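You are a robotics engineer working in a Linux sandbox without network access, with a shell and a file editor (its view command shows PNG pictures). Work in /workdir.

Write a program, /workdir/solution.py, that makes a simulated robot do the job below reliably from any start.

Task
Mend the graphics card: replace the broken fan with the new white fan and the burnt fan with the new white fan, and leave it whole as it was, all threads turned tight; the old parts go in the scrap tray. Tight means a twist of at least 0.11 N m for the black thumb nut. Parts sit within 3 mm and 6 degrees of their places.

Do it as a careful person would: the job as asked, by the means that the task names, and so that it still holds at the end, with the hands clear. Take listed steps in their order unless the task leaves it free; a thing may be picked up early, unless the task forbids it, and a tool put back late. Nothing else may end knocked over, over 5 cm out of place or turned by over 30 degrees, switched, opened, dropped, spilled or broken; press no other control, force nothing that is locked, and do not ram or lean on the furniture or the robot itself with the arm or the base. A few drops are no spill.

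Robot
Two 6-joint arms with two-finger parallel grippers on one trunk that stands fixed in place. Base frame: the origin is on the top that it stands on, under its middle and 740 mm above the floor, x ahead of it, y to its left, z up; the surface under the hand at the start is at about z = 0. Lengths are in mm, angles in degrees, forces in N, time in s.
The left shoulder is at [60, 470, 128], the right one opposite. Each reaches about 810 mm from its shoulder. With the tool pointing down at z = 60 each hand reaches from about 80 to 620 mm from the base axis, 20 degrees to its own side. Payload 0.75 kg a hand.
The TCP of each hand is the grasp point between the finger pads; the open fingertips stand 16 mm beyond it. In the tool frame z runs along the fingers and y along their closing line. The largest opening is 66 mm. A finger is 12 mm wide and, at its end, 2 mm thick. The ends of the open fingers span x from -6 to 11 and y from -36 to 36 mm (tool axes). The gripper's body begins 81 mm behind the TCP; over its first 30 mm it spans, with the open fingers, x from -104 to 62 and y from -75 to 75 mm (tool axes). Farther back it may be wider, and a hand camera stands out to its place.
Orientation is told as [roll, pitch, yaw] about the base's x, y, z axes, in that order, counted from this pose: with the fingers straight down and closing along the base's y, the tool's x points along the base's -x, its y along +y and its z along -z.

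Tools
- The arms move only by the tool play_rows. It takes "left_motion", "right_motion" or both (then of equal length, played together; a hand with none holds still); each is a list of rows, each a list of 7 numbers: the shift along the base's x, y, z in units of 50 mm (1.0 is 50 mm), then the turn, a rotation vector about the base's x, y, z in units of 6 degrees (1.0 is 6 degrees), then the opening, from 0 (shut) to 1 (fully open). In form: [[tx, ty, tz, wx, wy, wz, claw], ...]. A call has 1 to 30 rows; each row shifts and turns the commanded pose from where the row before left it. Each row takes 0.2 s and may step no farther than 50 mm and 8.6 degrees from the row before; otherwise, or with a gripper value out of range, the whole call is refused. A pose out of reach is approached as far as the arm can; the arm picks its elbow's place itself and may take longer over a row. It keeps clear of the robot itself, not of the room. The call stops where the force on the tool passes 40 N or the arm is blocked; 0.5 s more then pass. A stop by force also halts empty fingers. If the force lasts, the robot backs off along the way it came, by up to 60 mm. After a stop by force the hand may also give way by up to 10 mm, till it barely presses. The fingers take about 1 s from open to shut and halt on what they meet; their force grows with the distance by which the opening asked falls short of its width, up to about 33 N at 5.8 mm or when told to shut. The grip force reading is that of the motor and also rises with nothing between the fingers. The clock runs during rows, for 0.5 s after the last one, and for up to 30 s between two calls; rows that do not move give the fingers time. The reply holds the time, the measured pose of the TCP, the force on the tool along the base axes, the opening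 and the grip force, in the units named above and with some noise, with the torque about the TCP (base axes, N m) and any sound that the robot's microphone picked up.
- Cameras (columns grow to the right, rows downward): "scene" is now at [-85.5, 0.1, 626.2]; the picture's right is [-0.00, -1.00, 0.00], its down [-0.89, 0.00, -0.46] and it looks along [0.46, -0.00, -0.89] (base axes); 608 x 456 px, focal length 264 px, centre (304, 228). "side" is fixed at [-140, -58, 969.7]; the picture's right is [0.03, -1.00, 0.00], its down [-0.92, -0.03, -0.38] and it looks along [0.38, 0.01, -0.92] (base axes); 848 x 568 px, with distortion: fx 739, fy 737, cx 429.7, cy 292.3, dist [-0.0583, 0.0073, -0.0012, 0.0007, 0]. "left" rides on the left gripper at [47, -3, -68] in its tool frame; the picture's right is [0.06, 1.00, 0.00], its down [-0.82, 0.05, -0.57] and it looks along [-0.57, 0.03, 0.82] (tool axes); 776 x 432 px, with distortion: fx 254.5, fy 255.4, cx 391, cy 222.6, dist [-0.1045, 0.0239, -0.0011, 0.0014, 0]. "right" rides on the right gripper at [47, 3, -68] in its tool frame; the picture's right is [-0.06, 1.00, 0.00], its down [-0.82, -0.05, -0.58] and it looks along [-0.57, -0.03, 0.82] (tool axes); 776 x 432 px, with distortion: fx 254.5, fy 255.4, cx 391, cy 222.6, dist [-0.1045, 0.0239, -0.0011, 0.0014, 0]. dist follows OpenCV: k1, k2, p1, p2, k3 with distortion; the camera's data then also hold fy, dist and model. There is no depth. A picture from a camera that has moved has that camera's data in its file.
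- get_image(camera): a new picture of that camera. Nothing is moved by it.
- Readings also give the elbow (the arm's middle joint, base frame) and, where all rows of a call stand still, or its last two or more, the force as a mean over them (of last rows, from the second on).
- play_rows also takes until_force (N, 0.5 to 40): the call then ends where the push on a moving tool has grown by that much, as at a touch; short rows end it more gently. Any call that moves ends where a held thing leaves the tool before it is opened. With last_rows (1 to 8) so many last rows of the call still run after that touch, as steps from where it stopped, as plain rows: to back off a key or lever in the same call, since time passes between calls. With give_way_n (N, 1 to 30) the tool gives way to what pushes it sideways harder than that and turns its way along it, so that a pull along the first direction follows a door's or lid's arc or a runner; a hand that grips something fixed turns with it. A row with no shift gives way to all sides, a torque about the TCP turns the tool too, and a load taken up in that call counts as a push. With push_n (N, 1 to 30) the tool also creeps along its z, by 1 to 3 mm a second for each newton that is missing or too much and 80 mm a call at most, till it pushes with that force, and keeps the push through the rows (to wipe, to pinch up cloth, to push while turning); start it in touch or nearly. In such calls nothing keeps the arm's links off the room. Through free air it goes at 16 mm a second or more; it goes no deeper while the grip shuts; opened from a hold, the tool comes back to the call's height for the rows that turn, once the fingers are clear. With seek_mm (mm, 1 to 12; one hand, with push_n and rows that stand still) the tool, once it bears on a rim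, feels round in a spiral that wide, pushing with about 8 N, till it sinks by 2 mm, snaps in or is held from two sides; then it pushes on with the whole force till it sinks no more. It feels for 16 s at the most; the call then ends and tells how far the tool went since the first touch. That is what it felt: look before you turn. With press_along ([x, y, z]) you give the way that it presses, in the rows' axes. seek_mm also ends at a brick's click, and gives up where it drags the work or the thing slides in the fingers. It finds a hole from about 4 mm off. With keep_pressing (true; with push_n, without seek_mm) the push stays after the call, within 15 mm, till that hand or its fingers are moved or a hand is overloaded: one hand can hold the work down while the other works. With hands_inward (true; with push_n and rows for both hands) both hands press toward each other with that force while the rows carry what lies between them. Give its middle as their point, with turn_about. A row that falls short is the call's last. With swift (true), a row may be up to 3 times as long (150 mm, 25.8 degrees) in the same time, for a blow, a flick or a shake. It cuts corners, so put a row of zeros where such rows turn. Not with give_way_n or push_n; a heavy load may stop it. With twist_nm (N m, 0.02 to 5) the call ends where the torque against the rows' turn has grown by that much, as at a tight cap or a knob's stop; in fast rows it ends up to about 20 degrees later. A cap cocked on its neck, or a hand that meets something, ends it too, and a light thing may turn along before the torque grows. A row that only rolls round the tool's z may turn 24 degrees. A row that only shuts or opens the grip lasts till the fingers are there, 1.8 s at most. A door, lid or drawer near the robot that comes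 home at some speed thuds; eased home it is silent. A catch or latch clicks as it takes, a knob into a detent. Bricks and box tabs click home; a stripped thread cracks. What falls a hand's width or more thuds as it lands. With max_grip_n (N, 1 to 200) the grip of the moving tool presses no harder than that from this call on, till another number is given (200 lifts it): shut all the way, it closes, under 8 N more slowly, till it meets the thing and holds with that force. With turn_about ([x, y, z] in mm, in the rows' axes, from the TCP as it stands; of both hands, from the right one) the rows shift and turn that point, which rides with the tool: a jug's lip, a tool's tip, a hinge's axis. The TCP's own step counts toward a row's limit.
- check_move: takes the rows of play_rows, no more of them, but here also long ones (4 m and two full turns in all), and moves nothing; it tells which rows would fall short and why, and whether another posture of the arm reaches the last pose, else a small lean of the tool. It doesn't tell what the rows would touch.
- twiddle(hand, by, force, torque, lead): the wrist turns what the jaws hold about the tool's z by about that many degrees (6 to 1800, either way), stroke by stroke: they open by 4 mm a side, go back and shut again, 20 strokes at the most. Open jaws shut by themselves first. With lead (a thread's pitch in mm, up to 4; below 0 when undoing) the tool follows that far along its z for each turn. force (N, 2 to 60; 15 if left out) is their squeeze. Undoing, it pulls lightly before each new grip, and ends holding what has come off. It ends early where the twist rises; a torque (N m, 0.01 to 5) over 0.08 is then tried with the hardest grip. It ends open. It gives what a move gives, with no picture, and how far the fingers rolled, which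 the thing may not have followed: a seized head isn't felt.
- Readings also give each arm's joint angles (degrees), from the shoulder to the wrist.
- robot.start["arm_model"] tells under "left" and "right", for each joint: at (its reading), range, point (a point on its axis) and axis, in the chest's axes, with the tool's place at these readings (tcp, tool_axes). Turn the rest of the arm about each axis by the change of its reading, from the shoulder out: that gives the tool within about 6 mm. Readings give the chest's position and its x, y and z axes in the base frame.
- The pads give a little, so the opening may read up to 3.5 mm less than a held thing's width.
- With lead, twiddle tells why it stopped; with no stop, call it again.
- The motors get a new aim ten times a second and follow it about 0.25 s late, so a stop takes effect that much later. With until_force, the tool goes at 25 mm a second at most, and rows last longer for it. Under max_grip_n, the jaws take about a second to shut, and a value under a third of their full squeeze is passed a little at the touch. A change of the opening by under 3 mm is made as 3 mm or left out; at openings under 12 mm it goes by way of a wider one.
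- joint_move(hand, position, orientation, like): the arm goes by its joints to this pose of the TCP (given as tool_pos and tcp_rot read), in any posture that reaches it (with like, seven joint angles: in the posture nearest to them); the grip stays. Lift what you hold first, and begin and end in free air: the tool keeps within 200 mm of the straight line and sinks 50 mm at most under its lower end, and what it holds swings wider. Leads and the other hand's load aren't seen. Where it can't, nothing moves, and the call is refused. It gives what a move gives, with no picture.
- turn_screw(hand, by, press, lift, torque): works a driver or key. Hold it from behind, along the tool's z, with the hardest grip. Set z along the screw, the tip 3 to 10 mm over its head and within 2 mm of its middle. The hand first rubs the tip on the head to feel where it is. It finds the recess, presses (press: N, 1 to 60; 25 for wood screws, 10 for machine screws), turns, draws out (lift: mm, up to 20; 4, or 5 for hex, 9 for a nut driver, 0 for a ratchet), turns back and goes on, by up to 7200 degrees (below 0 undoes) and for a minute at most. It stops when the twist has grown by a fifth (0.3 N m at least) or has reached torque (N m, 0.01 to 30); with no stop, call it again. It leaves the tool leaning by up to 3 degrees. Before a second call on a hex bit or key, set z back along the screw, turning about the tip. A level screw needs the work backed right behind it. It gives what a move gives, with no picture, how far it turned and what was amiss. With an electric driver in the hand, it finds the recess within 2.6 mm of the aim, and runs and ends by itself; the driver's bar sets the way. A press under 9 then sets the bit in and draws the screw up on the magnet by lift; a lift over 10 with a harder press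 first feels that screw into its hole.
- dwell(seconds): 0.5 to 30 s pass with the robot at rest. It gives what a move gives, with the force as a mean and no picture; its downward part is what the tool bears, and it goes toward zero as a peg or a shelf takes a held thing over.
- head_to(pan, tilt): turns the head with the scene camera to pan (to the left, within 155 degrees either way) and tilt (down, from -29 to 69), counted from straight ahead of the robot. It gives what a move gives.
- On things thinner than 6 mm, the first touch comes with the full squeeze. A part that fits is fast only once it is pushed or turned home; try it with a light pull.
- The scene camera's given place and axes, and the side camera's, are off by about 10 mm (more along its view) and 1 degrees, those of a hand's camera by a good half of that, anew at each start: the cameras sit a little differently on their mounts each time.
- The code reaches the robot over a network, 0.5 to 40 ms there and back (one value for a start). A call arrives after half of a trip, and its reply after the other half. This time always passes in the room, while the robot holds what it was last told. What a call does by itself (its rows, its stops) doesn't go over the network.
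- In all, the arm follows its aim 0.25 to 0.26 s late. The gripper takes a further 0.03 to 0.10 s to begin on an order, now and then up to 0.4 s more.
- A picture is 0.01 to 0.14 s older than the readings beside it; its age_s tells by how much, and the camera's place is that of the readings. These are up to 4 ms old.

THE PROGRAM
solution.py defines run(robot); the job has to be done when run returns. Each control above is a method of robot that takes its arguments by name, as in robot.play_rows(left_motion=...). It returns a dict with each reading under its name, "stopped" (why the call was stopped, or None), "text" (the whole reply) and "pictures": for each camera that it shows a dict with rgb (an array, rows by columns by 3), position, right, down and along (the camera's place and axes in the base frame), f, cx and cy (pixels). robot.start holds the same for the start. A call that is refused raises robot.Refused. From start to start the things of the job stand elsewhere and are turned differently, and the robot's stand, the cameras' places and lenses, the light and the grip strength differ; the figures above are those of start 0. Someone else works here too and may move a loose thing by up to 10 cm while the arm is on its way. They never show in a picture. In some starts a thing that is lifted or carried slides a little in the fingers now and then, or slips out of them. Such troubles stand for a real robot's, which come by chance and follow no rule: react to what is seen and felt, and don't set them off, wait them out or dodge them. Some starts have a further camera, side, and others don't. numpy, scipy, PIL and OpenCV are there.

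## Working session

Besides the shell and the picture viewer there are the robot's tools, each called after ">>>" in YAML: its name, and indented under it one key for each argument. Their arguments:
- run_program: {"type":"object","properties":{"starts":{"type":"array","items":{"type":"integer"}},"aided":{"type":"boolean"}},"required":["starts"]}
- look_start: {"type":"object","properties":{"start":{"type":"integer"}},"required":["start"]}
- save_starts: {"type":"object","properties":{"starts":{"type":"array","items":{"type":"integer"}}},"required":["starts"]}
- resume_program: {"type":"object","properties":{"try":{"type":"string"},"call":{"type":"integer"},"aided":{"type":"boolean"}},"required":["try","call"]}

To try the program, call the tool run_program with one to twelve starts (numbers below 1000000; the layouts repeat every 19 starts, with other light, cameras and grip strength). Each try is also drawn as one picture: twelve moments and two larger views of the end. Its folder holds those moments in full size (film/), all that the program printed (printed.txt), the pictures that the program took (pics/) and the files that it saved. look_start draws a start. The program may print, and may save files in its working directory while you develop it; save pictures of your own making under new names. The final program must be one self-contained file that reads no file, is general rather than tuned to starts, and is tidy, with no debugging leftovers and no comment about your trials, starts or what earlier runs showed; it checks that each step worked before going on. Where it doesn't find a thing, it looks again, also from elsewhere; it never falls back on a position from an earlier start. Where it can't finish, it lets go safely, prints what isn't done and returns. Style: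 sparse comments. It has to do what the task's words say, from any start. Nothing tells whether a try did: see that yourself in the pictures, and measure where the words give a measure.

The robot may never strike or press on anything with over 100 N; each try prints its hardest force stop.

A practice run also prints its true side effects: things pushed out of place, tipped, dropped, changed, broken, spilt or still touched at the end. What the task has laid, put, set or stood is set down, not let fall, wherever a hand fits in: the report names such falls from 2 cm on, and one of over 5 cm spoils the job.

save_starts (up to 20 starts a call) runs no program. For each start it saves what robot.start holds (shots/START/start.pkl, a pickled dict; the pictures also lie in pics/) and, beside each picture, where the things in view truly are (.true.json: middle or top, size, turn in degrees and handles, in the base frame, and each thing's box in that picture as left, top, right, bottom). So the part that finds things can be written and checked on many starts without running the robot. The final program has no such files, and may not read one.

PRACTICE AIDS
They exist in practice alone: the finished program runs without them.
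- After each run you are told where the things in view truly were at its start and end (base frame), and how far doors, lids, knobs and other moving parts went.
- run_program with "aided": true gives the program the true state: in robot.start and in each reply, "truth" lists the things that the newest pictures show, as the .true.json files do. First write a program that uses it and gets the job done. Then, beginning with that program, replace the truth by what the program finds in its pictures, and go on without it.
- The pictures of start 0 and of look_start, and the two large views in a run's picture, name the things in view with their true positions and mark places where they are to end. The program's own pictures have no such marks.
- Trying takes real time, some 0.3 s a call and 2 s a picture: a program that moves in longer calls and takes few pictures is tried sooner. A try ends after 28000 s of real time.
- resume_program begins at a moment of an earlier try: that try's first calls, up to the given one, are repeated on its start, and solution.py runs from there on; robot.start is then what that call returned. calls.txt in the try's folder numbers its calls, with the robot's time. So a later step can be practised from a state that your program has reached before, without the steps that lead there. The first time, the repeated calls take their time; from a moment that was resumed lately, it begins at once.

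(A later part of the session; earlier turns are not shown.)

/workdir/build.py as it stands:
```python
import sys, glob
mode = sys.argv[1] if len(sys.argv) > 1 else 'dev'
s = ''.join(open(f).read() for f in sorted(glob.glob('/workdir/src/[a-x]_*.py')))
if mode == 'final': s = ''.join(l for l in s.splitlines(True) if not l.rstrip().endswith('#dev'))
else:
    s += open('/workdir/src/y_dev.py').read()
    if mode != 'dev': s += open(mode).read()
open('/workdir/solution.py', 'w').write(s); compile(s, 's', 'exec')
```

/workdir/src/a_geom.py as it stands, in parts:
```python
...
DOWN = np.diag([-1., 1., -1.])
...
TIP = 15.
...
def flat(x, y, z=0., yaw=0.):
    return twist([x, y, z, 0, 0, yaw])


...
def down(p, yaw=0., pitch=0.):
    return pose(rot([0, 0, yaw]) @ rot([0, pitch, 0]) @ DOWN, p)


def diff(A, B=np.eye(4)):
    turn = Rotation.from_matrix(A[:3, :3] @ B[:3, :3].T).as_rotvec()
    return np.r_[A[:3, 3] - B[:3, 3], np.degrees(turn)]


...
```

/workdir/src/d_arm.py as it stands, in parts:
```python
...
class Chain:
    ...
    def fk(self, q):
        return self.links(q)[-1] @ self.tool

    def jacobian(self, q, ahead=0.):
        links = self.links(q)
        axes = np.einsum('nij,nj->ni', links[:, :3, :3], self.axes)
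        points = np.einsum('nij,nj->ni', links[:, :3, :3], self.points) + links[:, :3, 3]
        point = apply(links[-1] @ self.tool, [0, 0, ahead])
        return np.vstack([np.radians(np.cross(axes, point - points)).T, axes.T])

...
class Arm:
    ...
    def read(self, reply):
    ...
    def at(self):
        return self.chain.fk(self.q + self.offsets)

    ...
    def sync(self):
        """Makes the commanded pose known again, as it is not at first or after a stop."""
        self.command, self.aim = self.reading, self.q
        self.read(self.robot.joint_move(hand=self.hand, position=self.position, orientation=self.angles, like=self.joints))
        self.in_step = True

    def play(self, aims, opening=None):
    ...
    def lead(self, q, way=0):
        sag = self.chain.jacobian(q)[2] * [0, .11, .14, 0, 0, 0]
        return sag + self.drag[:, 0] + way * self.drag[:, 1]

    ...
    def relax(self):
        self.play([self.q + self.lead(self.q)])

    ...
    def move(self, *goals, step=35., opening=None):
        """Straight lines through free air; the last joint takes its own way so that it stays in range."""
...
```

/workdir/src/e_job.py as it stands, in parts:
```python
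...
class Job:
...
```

```bash
cd /workdir && cut -c1-200 runs/022_start0/printed.txt
```

```text
   look #0 left thumb nut s=1.09 [0. 2. 0.] 35 0.97 off [ 0.27  0.39 -0.71 -0.1  -0.77 -0.3 ] m [ 0.15 -0.02  0.01  0.21 -0.02] T [116.37  96.38  -0.11 -80.67   0.  ]
   look #1 left thumb nut s=1.12 [-2.  1.  0.] 32 0.89 off [ 0.23  0.54 -0.76  0.03 -0.59 -0.3 ] m [ 0.15 -0.02  0.02  0.21 -0.02] T [115.57  97.46  -0.09 -80.67   0.  ]
      nudge [ 1.   -0.11 -0.23 -0.23 -0.16  0.34] [ 0.    0.    0.   -0.32 -0.07  0.52] [ 0.    0.07 -0.03 -0.05  0.13  0.39]
   settle 2 [ 0.06  0.44 -0.08  0.38 -0.11  0.37]
   settle 0 [ 0.32 -0.26 -0.9   0.21 -0.13  0.36]
   look #2 left graphics card s=0.85 [-4.  6.  0.] 98 1.00 off [ 0.21  0.58 -0.77  0.13 -1.13 -0.31] m [ 0.15 -0.02  0.02  0.21 -0.02] T [243.97 -38.21  -0.   -84.68   0.  ]
   look #3 left graphics card s=0.76 [-2.  0.  0.] 93 1.00 off [ 0.17  0.59 -0.85  0.32 -0.94 -0.3 ] m [ 0.15 -0.02  0.02  0.21 -0.02] T [243.33 -37.84  -0.   -84.57   0.  ]
   inspect thumb nut [-0.58 -0.03  0.23  0.01 -0.01 -0.  ] 20 0.95
      nudge [-0.08  0.15 -7.2  -0.6  -0.2   0.07] [ 0.    0.    1.44  0.   -1.97  0.08] [-0.02 -0.04 -0.26  0.05  0.33 -0.11]
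      nudge [-0.04  0.1  -1.63 -0.11 -0.05  0.07] [ 0.    0.2   0.   -0.   -0.01  0.07] [-0.01  0.07  0.05 -0.16 -0.14 -0.02]
      nudge [-0.66 -0.05  0.7  -0.32  0.03  0.07] [0.   0.   0.   0.18 0.06 0.01] [ 0.06 -0.   -0.01 -0.24  0.15  0.16]
      nudge [-0.14 -0.6   0.61 -0.52  0.   -0.03] [ 0.    0.    0.    0.1  -0.13 -0.06] [ 0.02  0.06 -0.05 -0.11 -0.19  0.09]
      nudge [-0.57  0.77  0.79 -0.23  0.13 -0.03] [ 0.    0.    0.    0.06  0.25 -0.05] [-0.02 -0.04  0.18 -0.03 -0.49  0.03]
      nudge [-0.58  0.7   1.39 -0.13  0.14 -0.03] [ 0.    0.    0.    0.07  0.23 -0.06] [-0.02  0.06 -0.08 -0.01 -0.09  0.01]
      nudge [-0.46  0.57  1.5  -0.22  0.03 -0.03] [ 0.    0.    0.    0.06  0.19 -0.05] [ 0.03 -0.06  0.07  0.21 -0.02 -0.2 ]
      nudge [ 1.02  0.15  1.4  -0.29 -0.27  0.16] [ 0.    0.    0.   -0.28 -0.07  0.25] [ 0.01  0.02  0.03 -0.17  0.09  0.39]
      nudge [-0.27 -0.7   1.72 -0.53  0.09 -0.33] [ 0.    0.    0.    0.15 -0.15 -0.38] [-0.02 -0.01 -0.03 -0.06 -0.11 -0.17]
      nudge [-0.58  0.38  1.49 -0.23  0.14  0.17] [0.   0.   0.   0.11 0.15 0.13] [ 0.03  0.01  0.01  0.13  0.11 -0.18]
      nudge [ 0.8  -0.17  1.61 -0.4  -0.18  0.17] [ 0.    0.    0.   -0.19 -0.13  0.23] [-0.04  0.05 -0.08 -0.04 -0.12  0.1 ]
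      nudge [-0.78  0.57  1.6  -0.23  0.13 -0.13] [ 0.    0.    0.    0.14  0.22 -0.18] [ 0.03  0.03 -0.08  0.16  0.24 -0.09]
   settle 11 [-0.93  0.1  -1.42  0.49  0.29 -0.07]
      nudge [ 0.57  1.02 -7.48 -0.69 -0.31  0.17] [ 0.    0.    1.5  -0.26 -1.91  0.25] [ 0.01 -0.08 -0.09 -0.02  0.08 -0.05]
      nudge [-0.06  0.15 -1.11 -0.33  0.12  0.07] [0.   0.13 0.   0.   0.01 0.07] [-0.03  0.02  0.05 -0.16 -0.05  0.25]
      nudge [-0.69 -0.41  0.31 -0.54  0.2  -0.23] [ 0.    0.    0.    0.22 -0.03 -0.3 ] [-0.    0.05 -0.05 -0.22  0.03  0.2 ]
      nudge [-0.79 -0.21  0.42 -0.54  0.2  -0.13] [ 0.    0.    0.    0.23  0.03 -0.2 ] [-0.   -0.04  0.15  0.1  -0.14 -0.3 ]
   settle 4 [-0.38  0.08 -0.81  0.41  0.08 -0.27]
      nudge [ 0.89  0.53 -7.18 -0.68 -0.42 -0.13] [ 0.    0.    1.44 -0.28 -1.98 -0.05] [-0.03 -0.11  0.01  0.2  -0.11  0.04]
      nudge [ 0.26  0.53 -0.83 -0.01 -0.05 -0.13] [ 0.    0.    0.   -0.13  0.1  -0.09] [-0.02 -0.01  0.01  0.13 -0.11  0.08]
      nudge [ 0.16  0.43 -0.84 -0.01 -0.05 -0.13] [ 0.    0.    0.   -0.09  0.09 -0.11] [-0.01 -0.02  0.03  0.09 -0.1   0.1 ]
   settle 3 [-0.16 -0.33  0.84  0.01  0.05  0.13]
      nudge [-0.5  -0.07 -6.08 -0.71 -0.11  0.08] [ 0.    0.    1.22  0.13 -1.68  0.04] [-0.01 -0.03 -0.1  -0.11  0.18 -0.15]
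      nudge [-0.36 -0.35 -0.71 -0.32  0.03  0.17] [ 0.    0.    0.    0.13 -0.05  0.13] [ 0.02  0.04  0.01 -0.16  0.09 -0.1 ]
      nudge [-0.25 -0.58 -0.3  -0.42  0.02  0.17] [ 0.    0.    0.    0.13 -0.12  0.13] [ 0.    0.    0.   -0.13  0.12 -0.13]
      nudge [-0.25 -0.58 -0.3  -0.42  0.02  0.17] [ 0.    0.    0.    0.13 -0.12  0.13] [ 0.    0.01  0.01 -0.13  0.1  -0.13]
      nudge [-0.25 -0.58 -0.2  -0.42  0.02  0.17] [ 0.    0.    0.    0.13 -0.12  0.13] [-0.01 -0.02  0.03 -0.13  0.11 -0.14]
      nudge [-0.25 -0.68 -0.2  -0.42  0.02  0.17] [ 0.    0.    0.    0.14 -0.14  0.13] [-0.06  0.03 -0.01 -0.01 -0.26 -0.12]
      nudge [-0.87  0.73 -0.03 -0.02  0.06  0.07] [0.   0.   0.   0.15 0.27 0.02] [ 0.06  0.03 -0.02  0.09  0.01  0.07]
      nudge [ 0.72  0.38  0.09 -0.19 -0.26 -0.03] [ 0.    0.    0.   -0.23  0.02  0.04] [-0.01 -0.02  0.03  0.23 -0.03 -0.04]
      nudge [ 0.72  0.28  0.09 -0.19 -0.26 -0.03] [ 0.    0.    0.   -0.22 -0.01  0.03] [-0.01  0.01 -0.    0.22 -0.01 -0.04]
      nudge [ 0.61  0.28  0.19 -0.19 -0.26 -0.03] [ 0.    0.    0.   -0.19  0.    0.02] [-0.01 -0.02  0.03  0.19 -0.01 -0.03]
      nudge [ 0.61  0.18  0.19 -0.19 -0.26 -0.03] [ 0.    0.    0.   -0.18 -0.02  0.02] [-0.02 -0.04  0.04 -0.26 -0.01 -0.01]
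      nudge [-0.89 -0.55  0.09 -0.33  0.13  0.07] [ 0.    0.    0.    0.29 -0.04 -0.02] [ 0.    0.    0.   -0.29  0.04  0.02]
   settle 11 [ 0.89  0.55 -0.09  0.33 -0.13 -0.07]
over q5 17.5 aim 18.2 tq -0.06 w 15.6 [0.3, -0.2, 0.9] [-0.42  0.98  6.91] [([233.0, 62.0, 85.0], -18.0, 1)]
down q5 17.5 aim 18.2 tq -0.03 w 15.6 [-4.5, 9.6, 11.8] [-0.07  0.33 -0.82] [([232.0, 62.0, 77.0], -18.0, 0)]
back q5 0.9 aim 0.2 tq -0.40 w 16.6 [-4.2, 9.5, 10.2] [-1.18 -0.01 -1.25] [([232.0, 62.0, 77.0], -17.0, 0)]
relaxed q5 0.7 aim 1.7 tq 0.08 w 16.6 [1.1, -1.8, 0.9] [-1.19 -0.12 -1.25] [([232.0, 62.0, 77.0], -17.0, 0)]
0.8935961316911062
pull q5 0.8 aim 1.6 tq 0.01 w 16.6 [1.3, -3.4, -2.5] [-1.19  0.06  3.22] [([232.0, 62.0, 82.0], -17.0, 0)]
fwd q5 19.9 aim 21.6 tq 0.11 w 16.6 [0.9, -1.2, -1.0] [-0.75  0.25  3.32] [([232.0, 61.0, 82.0], -36.0, 0)]
fwd q5 40.3 aim 41.6 tq 0.10 w 16.6 [1.0, -2.5, 0.0] [0.22 0.15 3.64] [([231.0, 61.0, 82.0], -56.0, 1)]
fwd q5 60.0 aim 61.6 tq 0.09 w 16.6 [1.2, -4.6, 0.9] [0.41 0.28 3.55] [([231.0, 61.0, 82.0], -76.0, 1)]
fwd q5 80.0 aim 81.6 tq 0.10 w 16.6 [1.2, -3.5, -0.6] [-0.74 -0.36  3.53] [([230.0, 62.0, 82.0], -96.0, 1)]
fwd q5 100.2 aim 101.6 tq 0.10 w 16.6 [0.7, -2.8, -0.1] [-0.66 -0.51  3.53] [([230.0, 62.0, 82.0], -116.0, 1)]
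```

```bash
cd /workdir && cat > exp.py <<'EOF'
def main(robot):
    job = Job(robot); arm = job.arms[0]
    arm.sync()
    arm.move(down([232, 120, 150], -60))
    arm.move(down([232, 100, 130], -60))
    E = np.eye(6)
    for j, inc, toggle in ((3, .05, None), (3, .05, 1), (4, .05, None), (4, .05, 1), (0, .05, None), (0, .05, 1), (1, .05, None), (1, .05, 0)):
        arm.relax(); base = arm.aim.copy(); q0 = arm.q.copy(); out = []
        if j < 3:
            base = base + E[j] * (arm.FRICTION[j] - .1)
        for k in range(1, 15):
            aim = base + E[j] * inc * k
            arm.play([aim, aim] if toggle is None else [aim + E[toggle] * .3, aim])
            out.append(arm.q[j] - q0[j])
        print(j, toggle, np.array(out), arm.q - q0)
EOF
python3 build.py exp.py
```

```text
(no output)
```

>>> run_program:
  starts: [0]
  aided: true

```text
start 0: the program ran to its end; ended at 116 s after 123 calls; force stops 0; side effects: none; picture: runs/023_start0/film.png
truly, at the start (base frame, mm): clamped graphics card middle [241.0, -37.0, 36.0], turned -85.0 degrees; white fan middle [219.0, 310.0, 10.0], turned -85.0 degrees; white fan middle [241.0, -37.0, 54.0], turned -85.0 degrees; white fan middle [239.0, 243.0, 10.0], turned -173.0 degrees; red shroud middle [241.0, -37.0, 59.0], turned -85.0 degrees; black thumb nut middle [232.0, 62.0, 72.0], turned -85.0 degrees; black thumb nut middle [250.0, -135.0, 72.0], turned -85.0 degrees; broken fan middle [236.0, 21.0, 54.0], turned -85.0 degrees; burnt fan middle [246.0, -95.0, 54.0], turned -85.0 degrees; vga scrap top [248.0, -337.0, 4.0], turned -79.0 degrees; graphics card leaflet middle [475.0, -76.0, 133.0], turned -89.0 degrees; scrap tray middle [248.0, -337.0, 14.0], turned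 -79.0 degrees; spares tray middle [223.0, 268.0, 6.0], turned -85.0 degrees
truly, at the end (base frame, mm): clamped graphics card middle [241.0, -37.0, 36.0], turned -85.0 degrees; white fan middle [219.0, 310.0, 10.0], turned -85.0 degrees; white fan middle [241.0, -37.0, 54.0], turned -85.0 degrees; white fan middle [239.0, 243.0, 10.0], turned -173.0 degrees; red shroud middle [241.0, -37.0, 59.0], turned -85.0 degrees; black thumb nut middle [232.0, 62.0, 72.0], turned -85.0 degrees; black thumb nut middle [250.0, -135.0, 72.0], turned -85.0 degrees; broken fan middle [236.0, 21.0, 54.0], turned -85.0 degrees; burnt fan middle [246.0, -95.0, 54.0], turned -85.0 degrees; vga scrap top [248.0, -337.0, 4.0], turned -79.0 degrees; spares tray middle [223.0, 268.0, 6.0], turned -85.0 degrees; graphics card leaflet middle [475.0, -76.0, 133.0], turned -89.0 degrees; scrap tray middle [248.0, -337.0, 14.0], turned -79.0 degrees
3 None [ 0.    0.01  0.01  0.01  0.01  0.01  0.01 -0.   -0.   -0.    0.53  0.53  0.52  0.52] [ 0.04 -0.07 -0.11  0.52  0.14  0.1 ]
3 1 [ 0.   -0.    0.   -0.   -0.    0.1   0.08  0.08  0.08  0.08  0.08  0.19  0.08  0.63] [ 0.1   0.04 -0.31  0.63  0.31  0.04]
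4 None [-0.08 -0.06 -0.05 -0.03  0.55  0.57  0.6   0.63  0.63  0.63  0.65  0.52  0.6   0.6 ] [-0.03  0.   -0.4   0.01  0.6  -0.12]
4 1 [0.01 0.   0.02 0.21 0.35 0.38 0.28 0.28 0.31 0.62 0.43 0.42 0.32 0.32] [-0.02  0.   -0.22  0.01  0.32 -0.02]
0 None [0.05 0.06 0.06 0.07 0.16 0.15 0.16 0.17 0.24 0.24 0.29 0.3  0.33 0.35] [ 0.35 -0.06 -0.14 -0.04 -0.2  -0.04]
0 1 [-0.    0.    0.    0.02  0.01  0.18  0.21  0.22  0.22  0.24  0.24  0.28  0.29  0.34] [ 0.34 -0.02 -0.27 -0.2   0.31  0.09]
1 None [0.12 0.13 0.13 0.13 0.13 0.18 0.19 0.57 0.59 0.65 0.65 0.63 0.64 0.64] [-0.08  0.64 -0.19  0.04 -0.05  0.11]
1 0 [0.07 0.1  0.13 0.32 0.34 0.34 0.37 0.37 0.43 0.48 0.48 0.51 0.7  0.85] [-0.06  0.85 -0.05 -0.07 -0.19 -0.35]
```

```bash
cd /workdir && cat > exp.py <<'EOF'
def main(robot):
    job = Job(robot); arm = job.arms[0]
    arm.sync()
    arm.move(down([232, 120, 150], -60))
    arm.move(down([232, 100, 130], -60))
    E = np.eye(6)
    for j, inc, toggle in ((3, .05, 1.5), (3, -.05, 5), (4, .05, 1.5), (4, -.05, 5), (3, .05, 'jm'), (4, .05, 'jm'), (3, .05, 'self'), (4, .05, 'self')):
        base = arm.q + arm.lead(arm.q); arm.play([base + 3 * E[5], base, base]); q0 = arm.q.copy(); out = []; oth = []
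        for k in range(1, 13):
            aim = base + E[j] * inc * k
            if toggle == 'jm':
                T = arm.chain.fk(aim)
                ang = Rotation.from_matrix(T[:3, :3] @ DOWN).as_euler('xyz', degrees=True)
                arm.read(robot.joint_move(hand='left', position=T[:3, 3].tolist(), orientation=ang.tolist(), like=arm.joints))
                arm.command, arm.aim = T, aim
            elif toggle == 'self':
                arm.play([aim - E[j] * 1.5, aim])
            else:
                arm.play([aim + E[5] * toggle, aim])
            out.append(arm.q[j] - q0[j]); oth.append(arm.q[7 - j] - q0[7 - j])
        print(j, toggle, np.array(out), arm.q - q0, arm.r['time_s']); print('      ', np.array(oth))
EOF
python3 build.py exp.py
```

```text
(no output)
```

>>> run_program:
  starts: [0]
  aided: true

```text
start 0: the program ran to its end; ended at 99 s after 107 calls; force stops 0; side effects: none; picture: runs/024_start0/film.png
truly, at the start (base frame, mm): clamped graphics card middle [241.0, -37.0, 36.0], turned -85.0 degrees; white fan middle [219.0, 310.0, 10.0], turned -85.0 degrees; white fan middle [241.0, -37.0, 54.0], turned -85.0 degrees; white fan middle [239.0, 243.0, 10.0], turned -173.0 degrees; red shroud middle [241.0, -37.0, 59.0], turned -85.0 degrees; black thumb nut middle [232.0, 62.0, 72.0], turned -85.0 degrees; black thumb nut middle [250.0, -135.0, 72.0], turned -85.0 degrees; broken fan middle [236.0, 21.0, 54.0], turned -85.0 degrees; burnt fan middle [246.0, -95.0, 54.0], turned -85.0 degrees; vga scrap top [248.0, -337.0, 4.0], turned -79.0 degrees; graphics card leaflet middle [475.0, -76.0, 133.0], turned -89.0 degrees; scrap tray middle [248.0, -337.0, 14.0], turned -79.0 degrees; spares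 tray middle [223.0, 268.0, 6.0], turned -85.0 degrees
truly, at the end (base frame, mm): clamped graphics card middle [241.0, -37.0, 36.0], turned -85.0 degrees; white fan middle [219.0, 310.0, 10.0], turned -85.0 degrees; white fan middle [241.0, -37.0, 54.0], turned -85.0 degrees; white fan middle [239.0, 243.0, 10.0], turned -173.0 degrees; red shroud middle [241.0, -37.0, 59.0], turned -85.0 degrees; black thumb nut middle [232.0, 62.0, 72.0], turned -85.0 degrees; black thumb nut middle [250.0, -135.0, 72.0], turned -85.0 degrees; broken fan middle [236.0, 21.0, 54.0], turned -85.0 degrees; burnt fan middle [246.0, -95.0, 54.0], turned -85.0 degrees; vga scrap top [248.0, -337.0, 4.0], turned -79.0 degrees; spares tray middle [223.0, 268.0, 6.0], turned -85.0 degrees; graphics card leaflet middle [475.0, -76.0, 133.0], turned -89.0 degrees; scrap tray middle [248.0, -337.0, 14.0], turned -79.0 degrees
3 1.5 [0.1  0.14 0.24 0.35 0.12 0.23 0.32 0.44 0.54 0.63 0.74 0.84] [-0.05  0.02 -0.22  0.84  0.22 -0.08] 16.9
       [-0.01  0.45  0.48  0.49  0.31  0.33  0.22  0.44  0.33  0.22  0.34  0.22]
3 5 [-0.03 -0.15 -0.02 -0.12 -0.33 -0.31 -0.22 -0.42 -0.32 -0.44 -0.65 -0.43] [-0.05 -0.05 -0.17 -0.43  0.16 -0.23] 29.5
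       [-0.27 -0.33 -0.12 -0.11 -0.08  0.14  0.03  0.08  0.1  -0.   -0.04  0.16]
4 1.5 [0.06 0.14 0.08 0.19 0.38 0.78 0.6  0.61 0.6  0.51 0.59 0.7 ] [-0.03 -0.08 -0.03  0.06  0.7  -0.24] 41.9
       [-0.21 -0.19 -0.1  -0.09  0.03  0.07 -0.05  0.05 -0.05  0.04  0.15  0.06]
4 5 [ 0.19  0.14 -0.05 -0.05 -0.15 -0.23 -0.05 -0.13 -0.32 -0.21 -0.39 -0.56] [-0.03  0.   -0.13 -0.18 -0.56 -0.08] 54.3
       [ 0.02 -0.1  -0.11 -0.11 -0.22 -0.14 -0.01  0.08 -0.05  0.07  0.05 -0.18]
3 jm [-0.   -0.   -0.01 -0.01 -0.01  0.09  0.09  0.09  0.09  0.09  0.19  0.18] [-0.01 -0.03 -0.15  0.18 -0.03 -0.26] 64.4
       [ 0.03  0.05 -0.05 -0.02  0.    0.03  0.03  0.06  0.06  0.06  0.07 -0.03]
4 jm [0.01 0.03 0.03 0.05 0.51 0.53 0.55 0.46 0.46 0.48 0.81 0.83] [-0.01 -0.03 -0.09 -0.03  0.83 -0.29] 74.4
       [-0.   -0.   -0.   -0.   -0.05 -0.05 -0.05 -0.06 -0.06 -0.06 -0.03 -0.03]
3 self [-0.13 -0.24 -0.02 -0.33 -0.13 -0.14  0.07 -0.03  0.07  0.17  0.17  0.14] [-0.02  0.01 -0.14  0.14 -0.49 -0.06] 86.9
       [-0.28 -0.24 -0.15 -0.11 -0.11 -0.2  -0.24 -0.2  -0.2  -0.19 -0.19 -0.49]
4 self [-0.06  0.06  0.18 -0.06  0.18  0.4   0.3   0.11  0.32  0.64  0.55  0.68] [-0.01 -0.08 -0.08 -0.06  0.68 -0.49] 99.4
       [-0.02 -0.11 -0.1  -0.02  0.   -0.08  0.01 -0.01 -0.09 -0.16  0.04 -0.06]
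```

```bash
cd /workdir && cat > exp.py <<'EOF'
def main(robot):
    job = Job(robot); arm = job.arms[0]
    arm.sync()
    arm.move(down([232, 120, 150], -60))
    arm.move(down([232, 100, 130], -60))
    E = np.eye(6); rng = np.random.default_rng(0); tips = flat(0, 0, TIP); home = arm.at(); data = []
    for name, dither, gain, fric, keep in (('plain', 0, 1, .06, 0), ('stiction', 0, 1, .2, 0), ('dither', 1.5, 1, 0, 0), ('dither7', 1.5, .7, 0, 0), ('incr', 0, .6, 0, 1), ('incr_d', 1.5, .6, 0, 1)):
        counts = []; errs = []
        for trial in range(10):
            T = flat(*rng.uniform(-2, 2, 2)) @ home
            for attempt in range(9):
                miss, J = diff(T @ tips, arm.at() @ tips), arm.chain.jacobian(arm.q, TIP)
                if attempt: errs.append(np.hypot(*miss[:2]))
                if np.hypot(*miss[:2]) < .45: break
                dq = np.zeros(6); dq[3:] = np.linalg.solve(J[[0, 1, 5], 3:], miss[[0, 1, 5]])
                aim = arm.q + arm.lead(arm.q) + gain * dq + fric * np.sign(dq) * [0, 0, 0, 1, 1, 0]
                if keep and attempt: aim[3:5] = arm.aim[3:5] + gain * dq[3:5]
                q0 = arm.q; a0 = arm.aim
                arm.play([aim + E[5] * dither, aim]); data.append((name, q0, a0, aim, arm.q))
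            counts.append(attempt)
        print(name, counts, np.mean(counts), np.round(np.percentile(errs, [50, 90]), 2))
    pickle.dump(data, open('data.pkl', 'wb'))
EOF
python3 build.py exp.py
```

```text
(no output)
```

>>> run_program:
  starts: [0,19]
  aided: true

```text
start 0: the program ran to its end; ended at 284 s after 300 calls; force stops 0; side effects: none; picture: runs/025_start0/film.png
truly, at the start (base frame, mm): clamped graphics card middle [241.0, -37.0, 36.0], turned -85.0 degrees; white fan middle [219.0, 310.0, 10.0], turned -85.0 degrees; white fan middle [241.0, -37.0, 54.0], turned -85.0 degrees; white fan middle [239.0, 243.0, 10.0], turned -173.0 degrees; red shroud middle [241.0, -37.0, 59.0], turned -85.0 degrees; black thumb nut middle [232.0, 62.0, 72.0], turned -85.0 degrees; black thumb nut middle [250.0, -135.0, 72.0], turned -85.0 degrees; broken fan middle [236.0, 21.0, 54.0], turned -85.0 degrees; burnt fan middle [246.0, -95.0, 54.0], turned -85.0 degrees; vga scrap top [248.0, -337.0, 4.0], turned -79.0 degrees; graphics card leaflet middle [475.0, -76.0, 133.0], turned -89.0 degrees; scrap tray middle [248.0, -337.0, 14.0], turned -79.0 degrees; spares tray middle [223.0, 268.0, 6.0], turned -85.0 degrees
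truly, at the end (base frame, mm): clamped graphics card middle [241.0, -37.0, 36.0], turned -85.0 degrees; white fan middle [219.0, 310.0, 10.0], turned -85.0 degrees; white fan middle [241.0, -37.0, 54.0], turned -85.0 degrees; white fan middle [239.0, 243.0, 10.0], turned -173.0 degrees; red shroud middle [241.0, -37.0, 59.0], turned -85.0 degrees; black thumb nut middle [232.0, 62.0, 72.0], turned -85.0 degrees; black thumb nut middle [250.0, -135.0, 72.0], turned -85.0 degrees; broken fan middle [236.0, 21.0, 54.0], turned -85.0 degrees; burnt fan middle [246.0, -95.0, 54.0], turned -85.0 degrees; vga scrap top [248.0, -337.0, 4.0], turned -79.0 degrees; spares tray middle [223.0, 268.0, 6.0], turned -85.0 degrees; graphics card leaflet middle [475.0, -76.0, 133.0], turned -89.0 degrees; scrap tray middle [248.0, -337.0, 14.0], turned -79.0 degrees
plain [8, 8, 8, 1, 8, 8, 8, 8, 8, 8] 7.3 [0.73 1.18]
stiction [2, 2, 8, 1, 2, 8, 8, 8, 7, 2] 4.8 [0.72 1.32]
dither [8, 0, 3, 1, 2, 3, 7, 1, 1, 3] 2.9 [0.59 1.05]
dither7 [1, 2, 1, 1, 8, 3, 0, 6, 8, 8] 3.8 [0.91 1.45]
incr [6, 2, 6, 2, 8, 8, 6, 8, 8, 3] 5.7 [0.84 1.8 ]
incr_d [2, 7, 4, 3, 2, 8, 2, 1, 3, 0] 3.2 [0.85 1.55]

start 19: the program ran to its end; ended at 201 s after 215 calls; force stops 0; side effects: none; picture: runs/025_start19/film.png
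truly, at the start (base frame, mm): clamped graphics card middle [241.0, -37.0, 36.0], turned -85.0 degrees; white fan middle [219.0, 310.0, 10.0], turned -85.0 degrees; white fan middle [241.0, -37.0, 54.0], turned -85.0 degrees; white fan middle [239.0, 243.0, 10.0], turned -173.0 degrees; red shroud middle [241.0, -37.0, 59.0], turned -85.0 degrees; black thumb nut middle [232.0, 62.0, 72.0], turned -85.0 degrees; black thumb nut middle [250.0, -135.0, 72.0], turned -85.0 degrees; broken fan middle [236.0, 21.0, 54.0], turned -85.0 degrees; burnt fan middle [246.0, -95.0, 54.0], turned -85.0 degrees; vga scrap top [248.0, -337.0, 4.0], turned -79.0 degrees; graphics card leaflet middle [475.0, -76.0, 133.0], turned -89.0 degrees; scrap tray middle [248.0, -337.0, 14.0], turned -79.0 degrees; spares tray middle [223.0, 268.0, 6.0], turned -85.0 degrees
truly, at the end (base frame, mm): clamped graphics card middle [241.0, -37.0, 36.0], turned -85.0 degrees; white fan middle [219.0, 310.0, 10.0], turned -85.0 degrees; white fan middle [241.0, -37.0, 54.0], turned -85.0 degrees; white fan middle [239.0, 243.0, 10.0], turned -173.0 degrees; red shroud middle [241.0, -37.0, 59.0], turned -85.0 degrees; black thumb nut middle [232.0, 62.0, 72.0], turned -85.0 degrees; black thumb nut middle [250.0, -135.0, 72.0], turned -85.0 degrees; broken fan middle [236.0, 21.0, 54.0], turned -85.0 degrees; burnt fan middle [246.0, -95.0, 54.0], turned -85.0 degrees; vga scrap top [248.0, -337.0, 4.0], turned -79.0 degrees; spares tray middle [223.0, 268.0, 6.0], turned -85.0 degrees; scrap tray middle [248.0, -337.0, 14.0], turned -79.0 degrees; graphics card leaflet middle [475.0, -76.0, 133.0], turned -89.0 degrees
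plain [1, 1, 2, 1, 2, 1, 0, 0, 2, 8] 1.8 [0.7  0.95]
stiction [5, 1, 7, 8, 4, 4, 1, 3, 2, 2] 3.7 [0.71 1.08]
dither [1, 0, 6, 1, 1, 1, 3, 3, 1, 1] 1.8 [0.44 0.84]
dither7 [1, 6, 1, 4, 3, 4, 5, 3, 7, 5] 3.9 [0.6  1.05]
incr [5, 8, 2, 7, 8, 2, 3, 8, 2, 7] 5.2 [0.69 2.02]
incr_d [2, 3, 8, 8, 4, 6, 4, 3, 4, 0] 4.2 [0.84 1.72]
```

```bash
cd /workdir && cat > t3.py <<'EOF'
exec(open('/workdir/dev2.py').read())
for r in ('025_start0','025_start19'):
    D=pickle.load(open(f'/workdir/runs/{r}/data.pkl','rb'))
    for name in ('plain','stiction','dither'):
        d=[x for x in D if x[0]==name]
        print(r,name)
        for _,q0,a0,aim,q in d[:22]: print('  daim',(aim-a0)[:5],' want',(aim-q0)[3:5],' got',(q-q0)[3:5],' resid',(aim-q)[3:5], 'q', q[3:5])
    break
for r in ('025_start0','025_start19'):
    D=pickle.load(open(f'/workdir/runs/{r}/data.pkl','rb'))
    for name in ('plain','stiction','dither','dither7','incr','incr_d'):
        R=np.array([(aim-q)[3:5] for n,q0,a0,aim,q in D if n==name]); print(r,name,R.mean(0),R.std(0))
EOF
python3 t3.py
```

```text
025_start0 plain
  daim [-0.33 -0.72  0.62 -0.15 -0.5 ]  want [-0.09 -0.22]  got [-0.24 -0.29]  resid [0.15 0.07] q [-0.25 73.83]
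  daim [-0.01 -0.01 -0.09  0.14  0.23]  want [0.29 0.3 ]  got [0.1  0.01]  resid [0.19 0.29] q [-0.14 73.85]
  daim [-0.01  0.01 -0.03  0.02  0.04]  want [0.21 0.33]  got [0.   0.02]  resid [0.21 0.31] q [-0.14 73.87]
  daim [-0.   -0.01 -0.01  0.    0.02]  want [0.21 0.33]  got [0. 0.]  resid [0.21 0.33] q [-0.14 73.87]
  daim [0. 0. 0. 0. 0.]  want [0.21 0.33]  got [-0.    0.02]  resid [0.21 0.3 ] q [-0.14 73.89]
  daim [ 0.01  0.01 -0.04 -0.01  0.05]  want [0.2  0.35]  got [0.   0.01]  resid [0.2  0.34] q [-0.14 73.9 ]
  daim [-0.01 -0.02  0.01  0.01 -0.01]  want [0.21 0.33]  got [0.02 0.23]  resid [0.19 0.1 ] q [-0.12 74.13]
  daim [-0.    0.02 -0.04 -0.   -0.06]  want [0.19 0.04]  got [-0.01 -0.11]  resid [0.2  0.15] q [-0.13 74.02]
  daim [ 0.   -0.02  0.03 -0.01  0.08]  want [0.2  0.23]  got [0.   0.03]  resid [0.2 0.2] q [-0.13 74.05]
  daim [-0.01  0.02 -0.05  0.73  0.09]  want [0.93 0.28]  got [0.55 0.31]  resid [ 0.38 -0.03] q [ 0.41 74.36]
  daim [ 0.02  0.   -0.06 -0.03 -0.04]  want [ 0.35 -0.06]  got [-0.01 -0.02]  resid [ 0.36 -0.04] q [ 0.4  74.34]
  daim [ 0.02 -0.06 -0.02 -0.03  0.03]  want [ 0.33 -0.01]  got [0.01 0.13]  resid [ 0.32 -0.14] q [ 0.41 74.47]
  daim [-0.03  0.03 -0.07  0.06  0.09]  want [ 0.38 -0.05]  got [-0.01 -0.1 ]  resid [0.38 0.05] q [ 0.4  74.37]
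  daim [ 0.01 -0.05  0.05 -0.02 -0.07]  want [ 0.36 -0.02]  got [0.01 0.15]  resid [ 0.36 -0.18] q [ 0.41 74.52]
  daim [-0.01  0.04 -0.09  0.02  0.12]  want [ 0.38 -0.05]  got [-0.01 -0.1 ]  resid [0.38 0.05] q [ 0.4  74.42]
  daim [ 0.01 -0.05  0.05 -0.02 -0.07]  want [ 0.36 -0.02]  got [0.01 0.14]  resid [ 0.36 -0.16] q [ 0.41 74.56]
  daim [-0.    0.06 -0.1   0.01  0.14]  want [ 0.36 -0.03]  got [-0.01 -0.09]  resid [0.37 0.06] q [ 0.4  74.48]
  daim [ 0.02 -0.02  0.01 -0.04 -0.01]  want [0.33 0.05]  got [0.01 0.14]  resid [ 0.32 -0.09] q [ 0.41 74.62]
  daim [-0.    0.06 -0.1  -1.31  0.78]  want [-0.99  0.68]  got [-0.78  0.61]  resid [-0.21  0.08] q [-0.37 75.23]
  daim [ 0.02  0.   -0.03 -0.05 -0.07]  want [-0.25  0.  ]  got [-0.    0.01]  resid [-0.25 -0.01] q [-0.37 75.24]
  daim [-0.01  0.02 -0.03  0.01  0.05]  want [-0.24  0.04]  got [-0.01 -0.1 ]  resid [-0.23  0.14] q [-0.38 75.13]
  daim [-0.01 -0.06  0.06  0.02 -0.09]  want [-0.21  0.06]  got [0.   0.02]  resid [-0.21  0.03] q [-0.38 75.16]
025_start0 stiction
  daim [ 0.   -0.   -0.01  0.55 -0.41]  want [ 0.74 -0.23]  got [ 0.72 -0.07]  resid [ 0.02 -0.17] q [ 0.75 75.87]
  daim [ 0.02  0.01 -0.01 -0.43  0.01]  want [-0.4  -0.16]  got [-0.21  0.05]  resid [-0.2  -0.21] q [ 0.54 75.92]
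  daim [-0.01  0.01 -0.04 -0.87  0.67]  want [-1.06  0.46]  got [-0.99  0.62]  resid [-0.07 -0.16] q [-0.45 76.54]
  daim [-0.02 -0.01 -0.11  0.44 -0.24]  want [ 0.36 -0.39]  got [ 0.28 -0.31]  resid [ 0.08 -0.08] q [-0.17 76.22]
  daim [-0.04 -0.03  0.01  0.25 -0.25]  want [ 0.33 -0.33]  got [ 0.18 -0.27]  resid [ 0.15 -0.06] q [ 0.01 75.95]
  daim [ 0.05  0.   -0.05 -0.51  0.47]  want [-0.35  0.41]  got [-0.39  0.29]  resid [0.04 0.12] q [-0.39 76.24]
  daim [-0.01  0.04 -0.08  0.41 -0.29]  want [ 0.45 -0.16]  got [ 0.09 -0.01]  resid [ 0.36 -0.16] q [-0.29 76.23]
  daim [-0.03 -0.05 -0.05  0.05  0.07]  want [ 0.41 -0.08]  got [0.01 0.15]  resid [ 0.4  -0.24] q [-0.28 76.38]
  daim [-0.01  0.04 -0.09  0.02  0.12]  want [ 0.42 -0.11]  got [-0.01 -0.09]  resid [ 0.43 -0.02] q [-0.29 76.29]
  daim [ 0.02 -0.04  0.03 -0.03  0.36]  want [0.4  0.34]  got [0.01 0.11]  resid [0.39 0.23] q [-0.28 76.4 ]
  daim [-0.   -0.02  0.01  0.   -0.42]  want [ 0.39 -0.19]  got [ 0.2  -0.06]  resid [ 0.2  -0.13] q [-0.09 76.34]
  daim [ 0.06  0.04 -0.11 -0.52  0.54]  want [-0.32  0.41]  got [-0.39  0.28]  resid [0.07 0.14] q [-0.48 76.62]
  daim [-0.03 -0.04 -0.    0.46 -0.39]  want [ 0.53 -0.26]  got [ 0.28 -0.29]  resid [0.25 0.04] q [-0.2  76.32]
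  daim [ 0.01  0.07 -0.1  -1.08  0.94]  want [-0.83  0.98]  got [-0.57  0.58]  resid [-0.26  0.4 ] q [-0.77 76.9 ]
  daim [-0.01 -0.05  0.03  0.88 -0.62]  want [ 0.62 -0.22]  got [ 0.29 -0.27]  resid [0.33 0.05] q [-0.48 76.63]
  daim [-0.01 -0.03  0.08  0.02  0.3 ]  want [0.35 0.35]  got [0.12 0.28]  resid [0.23 0.06] q [-0.36 76.91]
  daim [ 0.03  0.03 -0.12  0.07 -0.49]  want [ 0.29 -0.42]  got [ 0.27 -0.37]  resid [ 0.02 -0.05] q [-0.09 76.54]
  daim [-0.02 -0.03 -0.03 -0.36  0.43]  want [-0.33  0.38]  got [-0.39  0.26]  resid [0.06 0.12] q [-0.48 76.8 ]
  daim [ 0.02  0.03 -0.05  0.36 -0.33]  want [ 0.42 -0.21]  got [ 0.27 -0.3 ]  resid [0.15 0.09] q [-0.21 76.5 ]
  daim [-0.02 -0.05 -0.08 -0.36  0.5 ]  want [-0.21  0.59]  got [0.04 0.45]  resid [-0.25  0.14] q [-0.17 76.95]
  daim [ 0.03  0.04 -0.08 -0.06 -0.28]  want [-0.31 -0.14]  got [-0.2   0.03]  resid [-0.1  -0.17] q [-0.37 76.97]
  daim [-0.04  0.08 -0.09  0.47  0.51]  want [0.37 0.34]  got [0.1  0.01]  resid [0.26 0.33] q [-0.27 76.99]
025_start0 dither
  daim [ 0.   -0.    0.03  0.17  0.28]  want [0.36 0.22]  got [0.12 0.15]  resid [0.24 0.08] q [-0.34 78.9 ]
  daim [ 0.    0.04 -0.09 -0.    0.12]  want [0.24 0.2 ]  got [0.1  0.04]  resid [0.14 0.16] q [-0.24 78.94]
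  daim [ 0.02 -0.02 -0.04 -0.03  0.05]  want [0.11 0.2 ]  got [0.13 0.31]  resid [-0.02 -0.11] q [-0.11 79.25]
  daim [-0.02 -0.03  0.01  0.03 -0.02]  want [ 0.01 -0.13]  got [0.02 0.26]  resid [-0.01 -0.38] q [-0.09 79.51]
  daim [ 0.03  0.06 -0.11 -0.06  0.15]  want [-0.07 -0.23]  got [-0.11 -0.  ]  resid [ 0.04 -0.23] q [-0.2  79.51]
  daim [ 0.01 -0.03 -0.06 -0.02  0.07]  want [ 0.02 -0.16]  got [-0.1   0.12]  resid [ 0.12 -0.28] q [-0.3  79.62]
  daim [-0.02  0.03 -0.13  0.03  0.17]  want [ 0.15 -0.1 ]  got [0.1  0.15]  resid [ 0.06 -0.26] q [-0.2  79.78]
  daim [-0.01  0.02 -0.19  0.02  0.24]  want [ 0.08 -0.02]  got [ 0.09 -0.05]  resid [-0.01  0.03] q [-0.11 79.73]
  daim [-0.   -0.05 -0.01 -0.08  0.64]  want [-0.09  0.67]  got [-0.04  0.56]  resid [-0.05  0.11] q [-0.15 80.29]
  daim [ 0.04  0.01 -0.05 -0.07  0.07]  want [-0.12  0.18]  got [-0.19  0.25]  resid [ 0.07 -0.07] q [-0.34 80.54]
  daim [ 0.01 -0.   -0.03 -0.02  0.04]  want [ 0.05 -0.03]  got [ 0.08 -0.11]  resid [-0.04  0.08] q [-0.25 80.43]
  daim [-0.02 -0.05  0.05  0.31 -0.25]  want [ 0.28 -0.17]  got [ 0.28 -0.15]  resid [-0.01 -0.02] q [ 0.03 80.29]
  daim [-0.03  0.04 -0.13  0.11  0.43]  want [0.11 0.41]  got [0.06 0.53]  resid [ 0.05 -0.13] q [ 0.09 80.82]
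  daim [ 0.02  0.02 -0.05 -0.04  0.07]  want [ 0.   -0.05]  got [0.09 0.15]  resid [-0.09 -0.21] q [ 0.18 80.97]
  daim [-0.03  0.02 -0.18 -0.37 -0.66]  want [-0.46 -0.87]  got [-0.38 -0.67]  resid [-0.08 -0.2 ] q [-0.2 80.3]
  daim [ 0.01 -0.05 -0.06 -0.02  0.06]  want [-0.1  -0.13]  got [-0.1   0.33]  resid [ 0.01 -0.46] q [-0.3  80.63]
  daim [-0.04  0.07 -0.39  0.07  0.49]  want [0.07 0.03]  got [0.1  0.15]  resid [-0.02 -0.12] q [-0.2  80.77]
  daim [-0.   -0.04 -0.11  0.   -0.08]  want [-0.02 -0.2 ]  got [-0.2   0.13]  resid [ 0.18 -0.33] q [-0.4 80.9]
  daim [ 0.03  0.03 -0.15 -0.06  0.18]  want [ 0.11 -0.14]  got [-0.11  0.07]  resid [ 0.22 -0.21] q [-0.51 80.98]
  daim [ 0.04 -0.04 -0.12 -0.07  0.15]  want [ 0.15 -0.06]  got [0.01 0.09]  resid [ 0.14 -0.16] q [-0.5  81.07]
  daim [-0.03 -0.02 -0.07  0.07  0.09]  want [ 0.21 -0.07]  got [0.11 0.14]  resid [ 0.1  -0.21] q [-0.39 81.21]
  daim [-0.01  0.05 -0.1   0.02  0.13]  want [ 0.11 -0.08]  got [0.1  0.06]  resid [ 0.02 -0.15] q [-0.3  81.28]
025_start0 plain [0.16 0.19] [0.16 0.18]
025_start0 stiction [0.14 0.03] [0.2  0.21]
025_start0 dither [ 0.05 -0.11] [0.09 0.16]
025_start0 dither7 [ 0.03 -0.09] [0.08 0.12]
025_start0 incr [-0.03  0.02] [0.17 0.2 ]
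025_start0 incr_d [ 0.04 -0.03] [0.12 0.16]
025_start19 plain [0.13 0.12] [0.16 0.2 ]
025_start19 stiction [0.04 0.02] [0.2  0.24]
025_start19 dither [ 0.02 -0.02] [0.06 0.16]
025_start19 dither7 [ 0.04 -0.09] [0.1  0.16]
025_start19 incr [-0.02  0.02] [0.16 0.17]
025_start19 incr_d [-0.02  0.06] [0.08 0.19]
```

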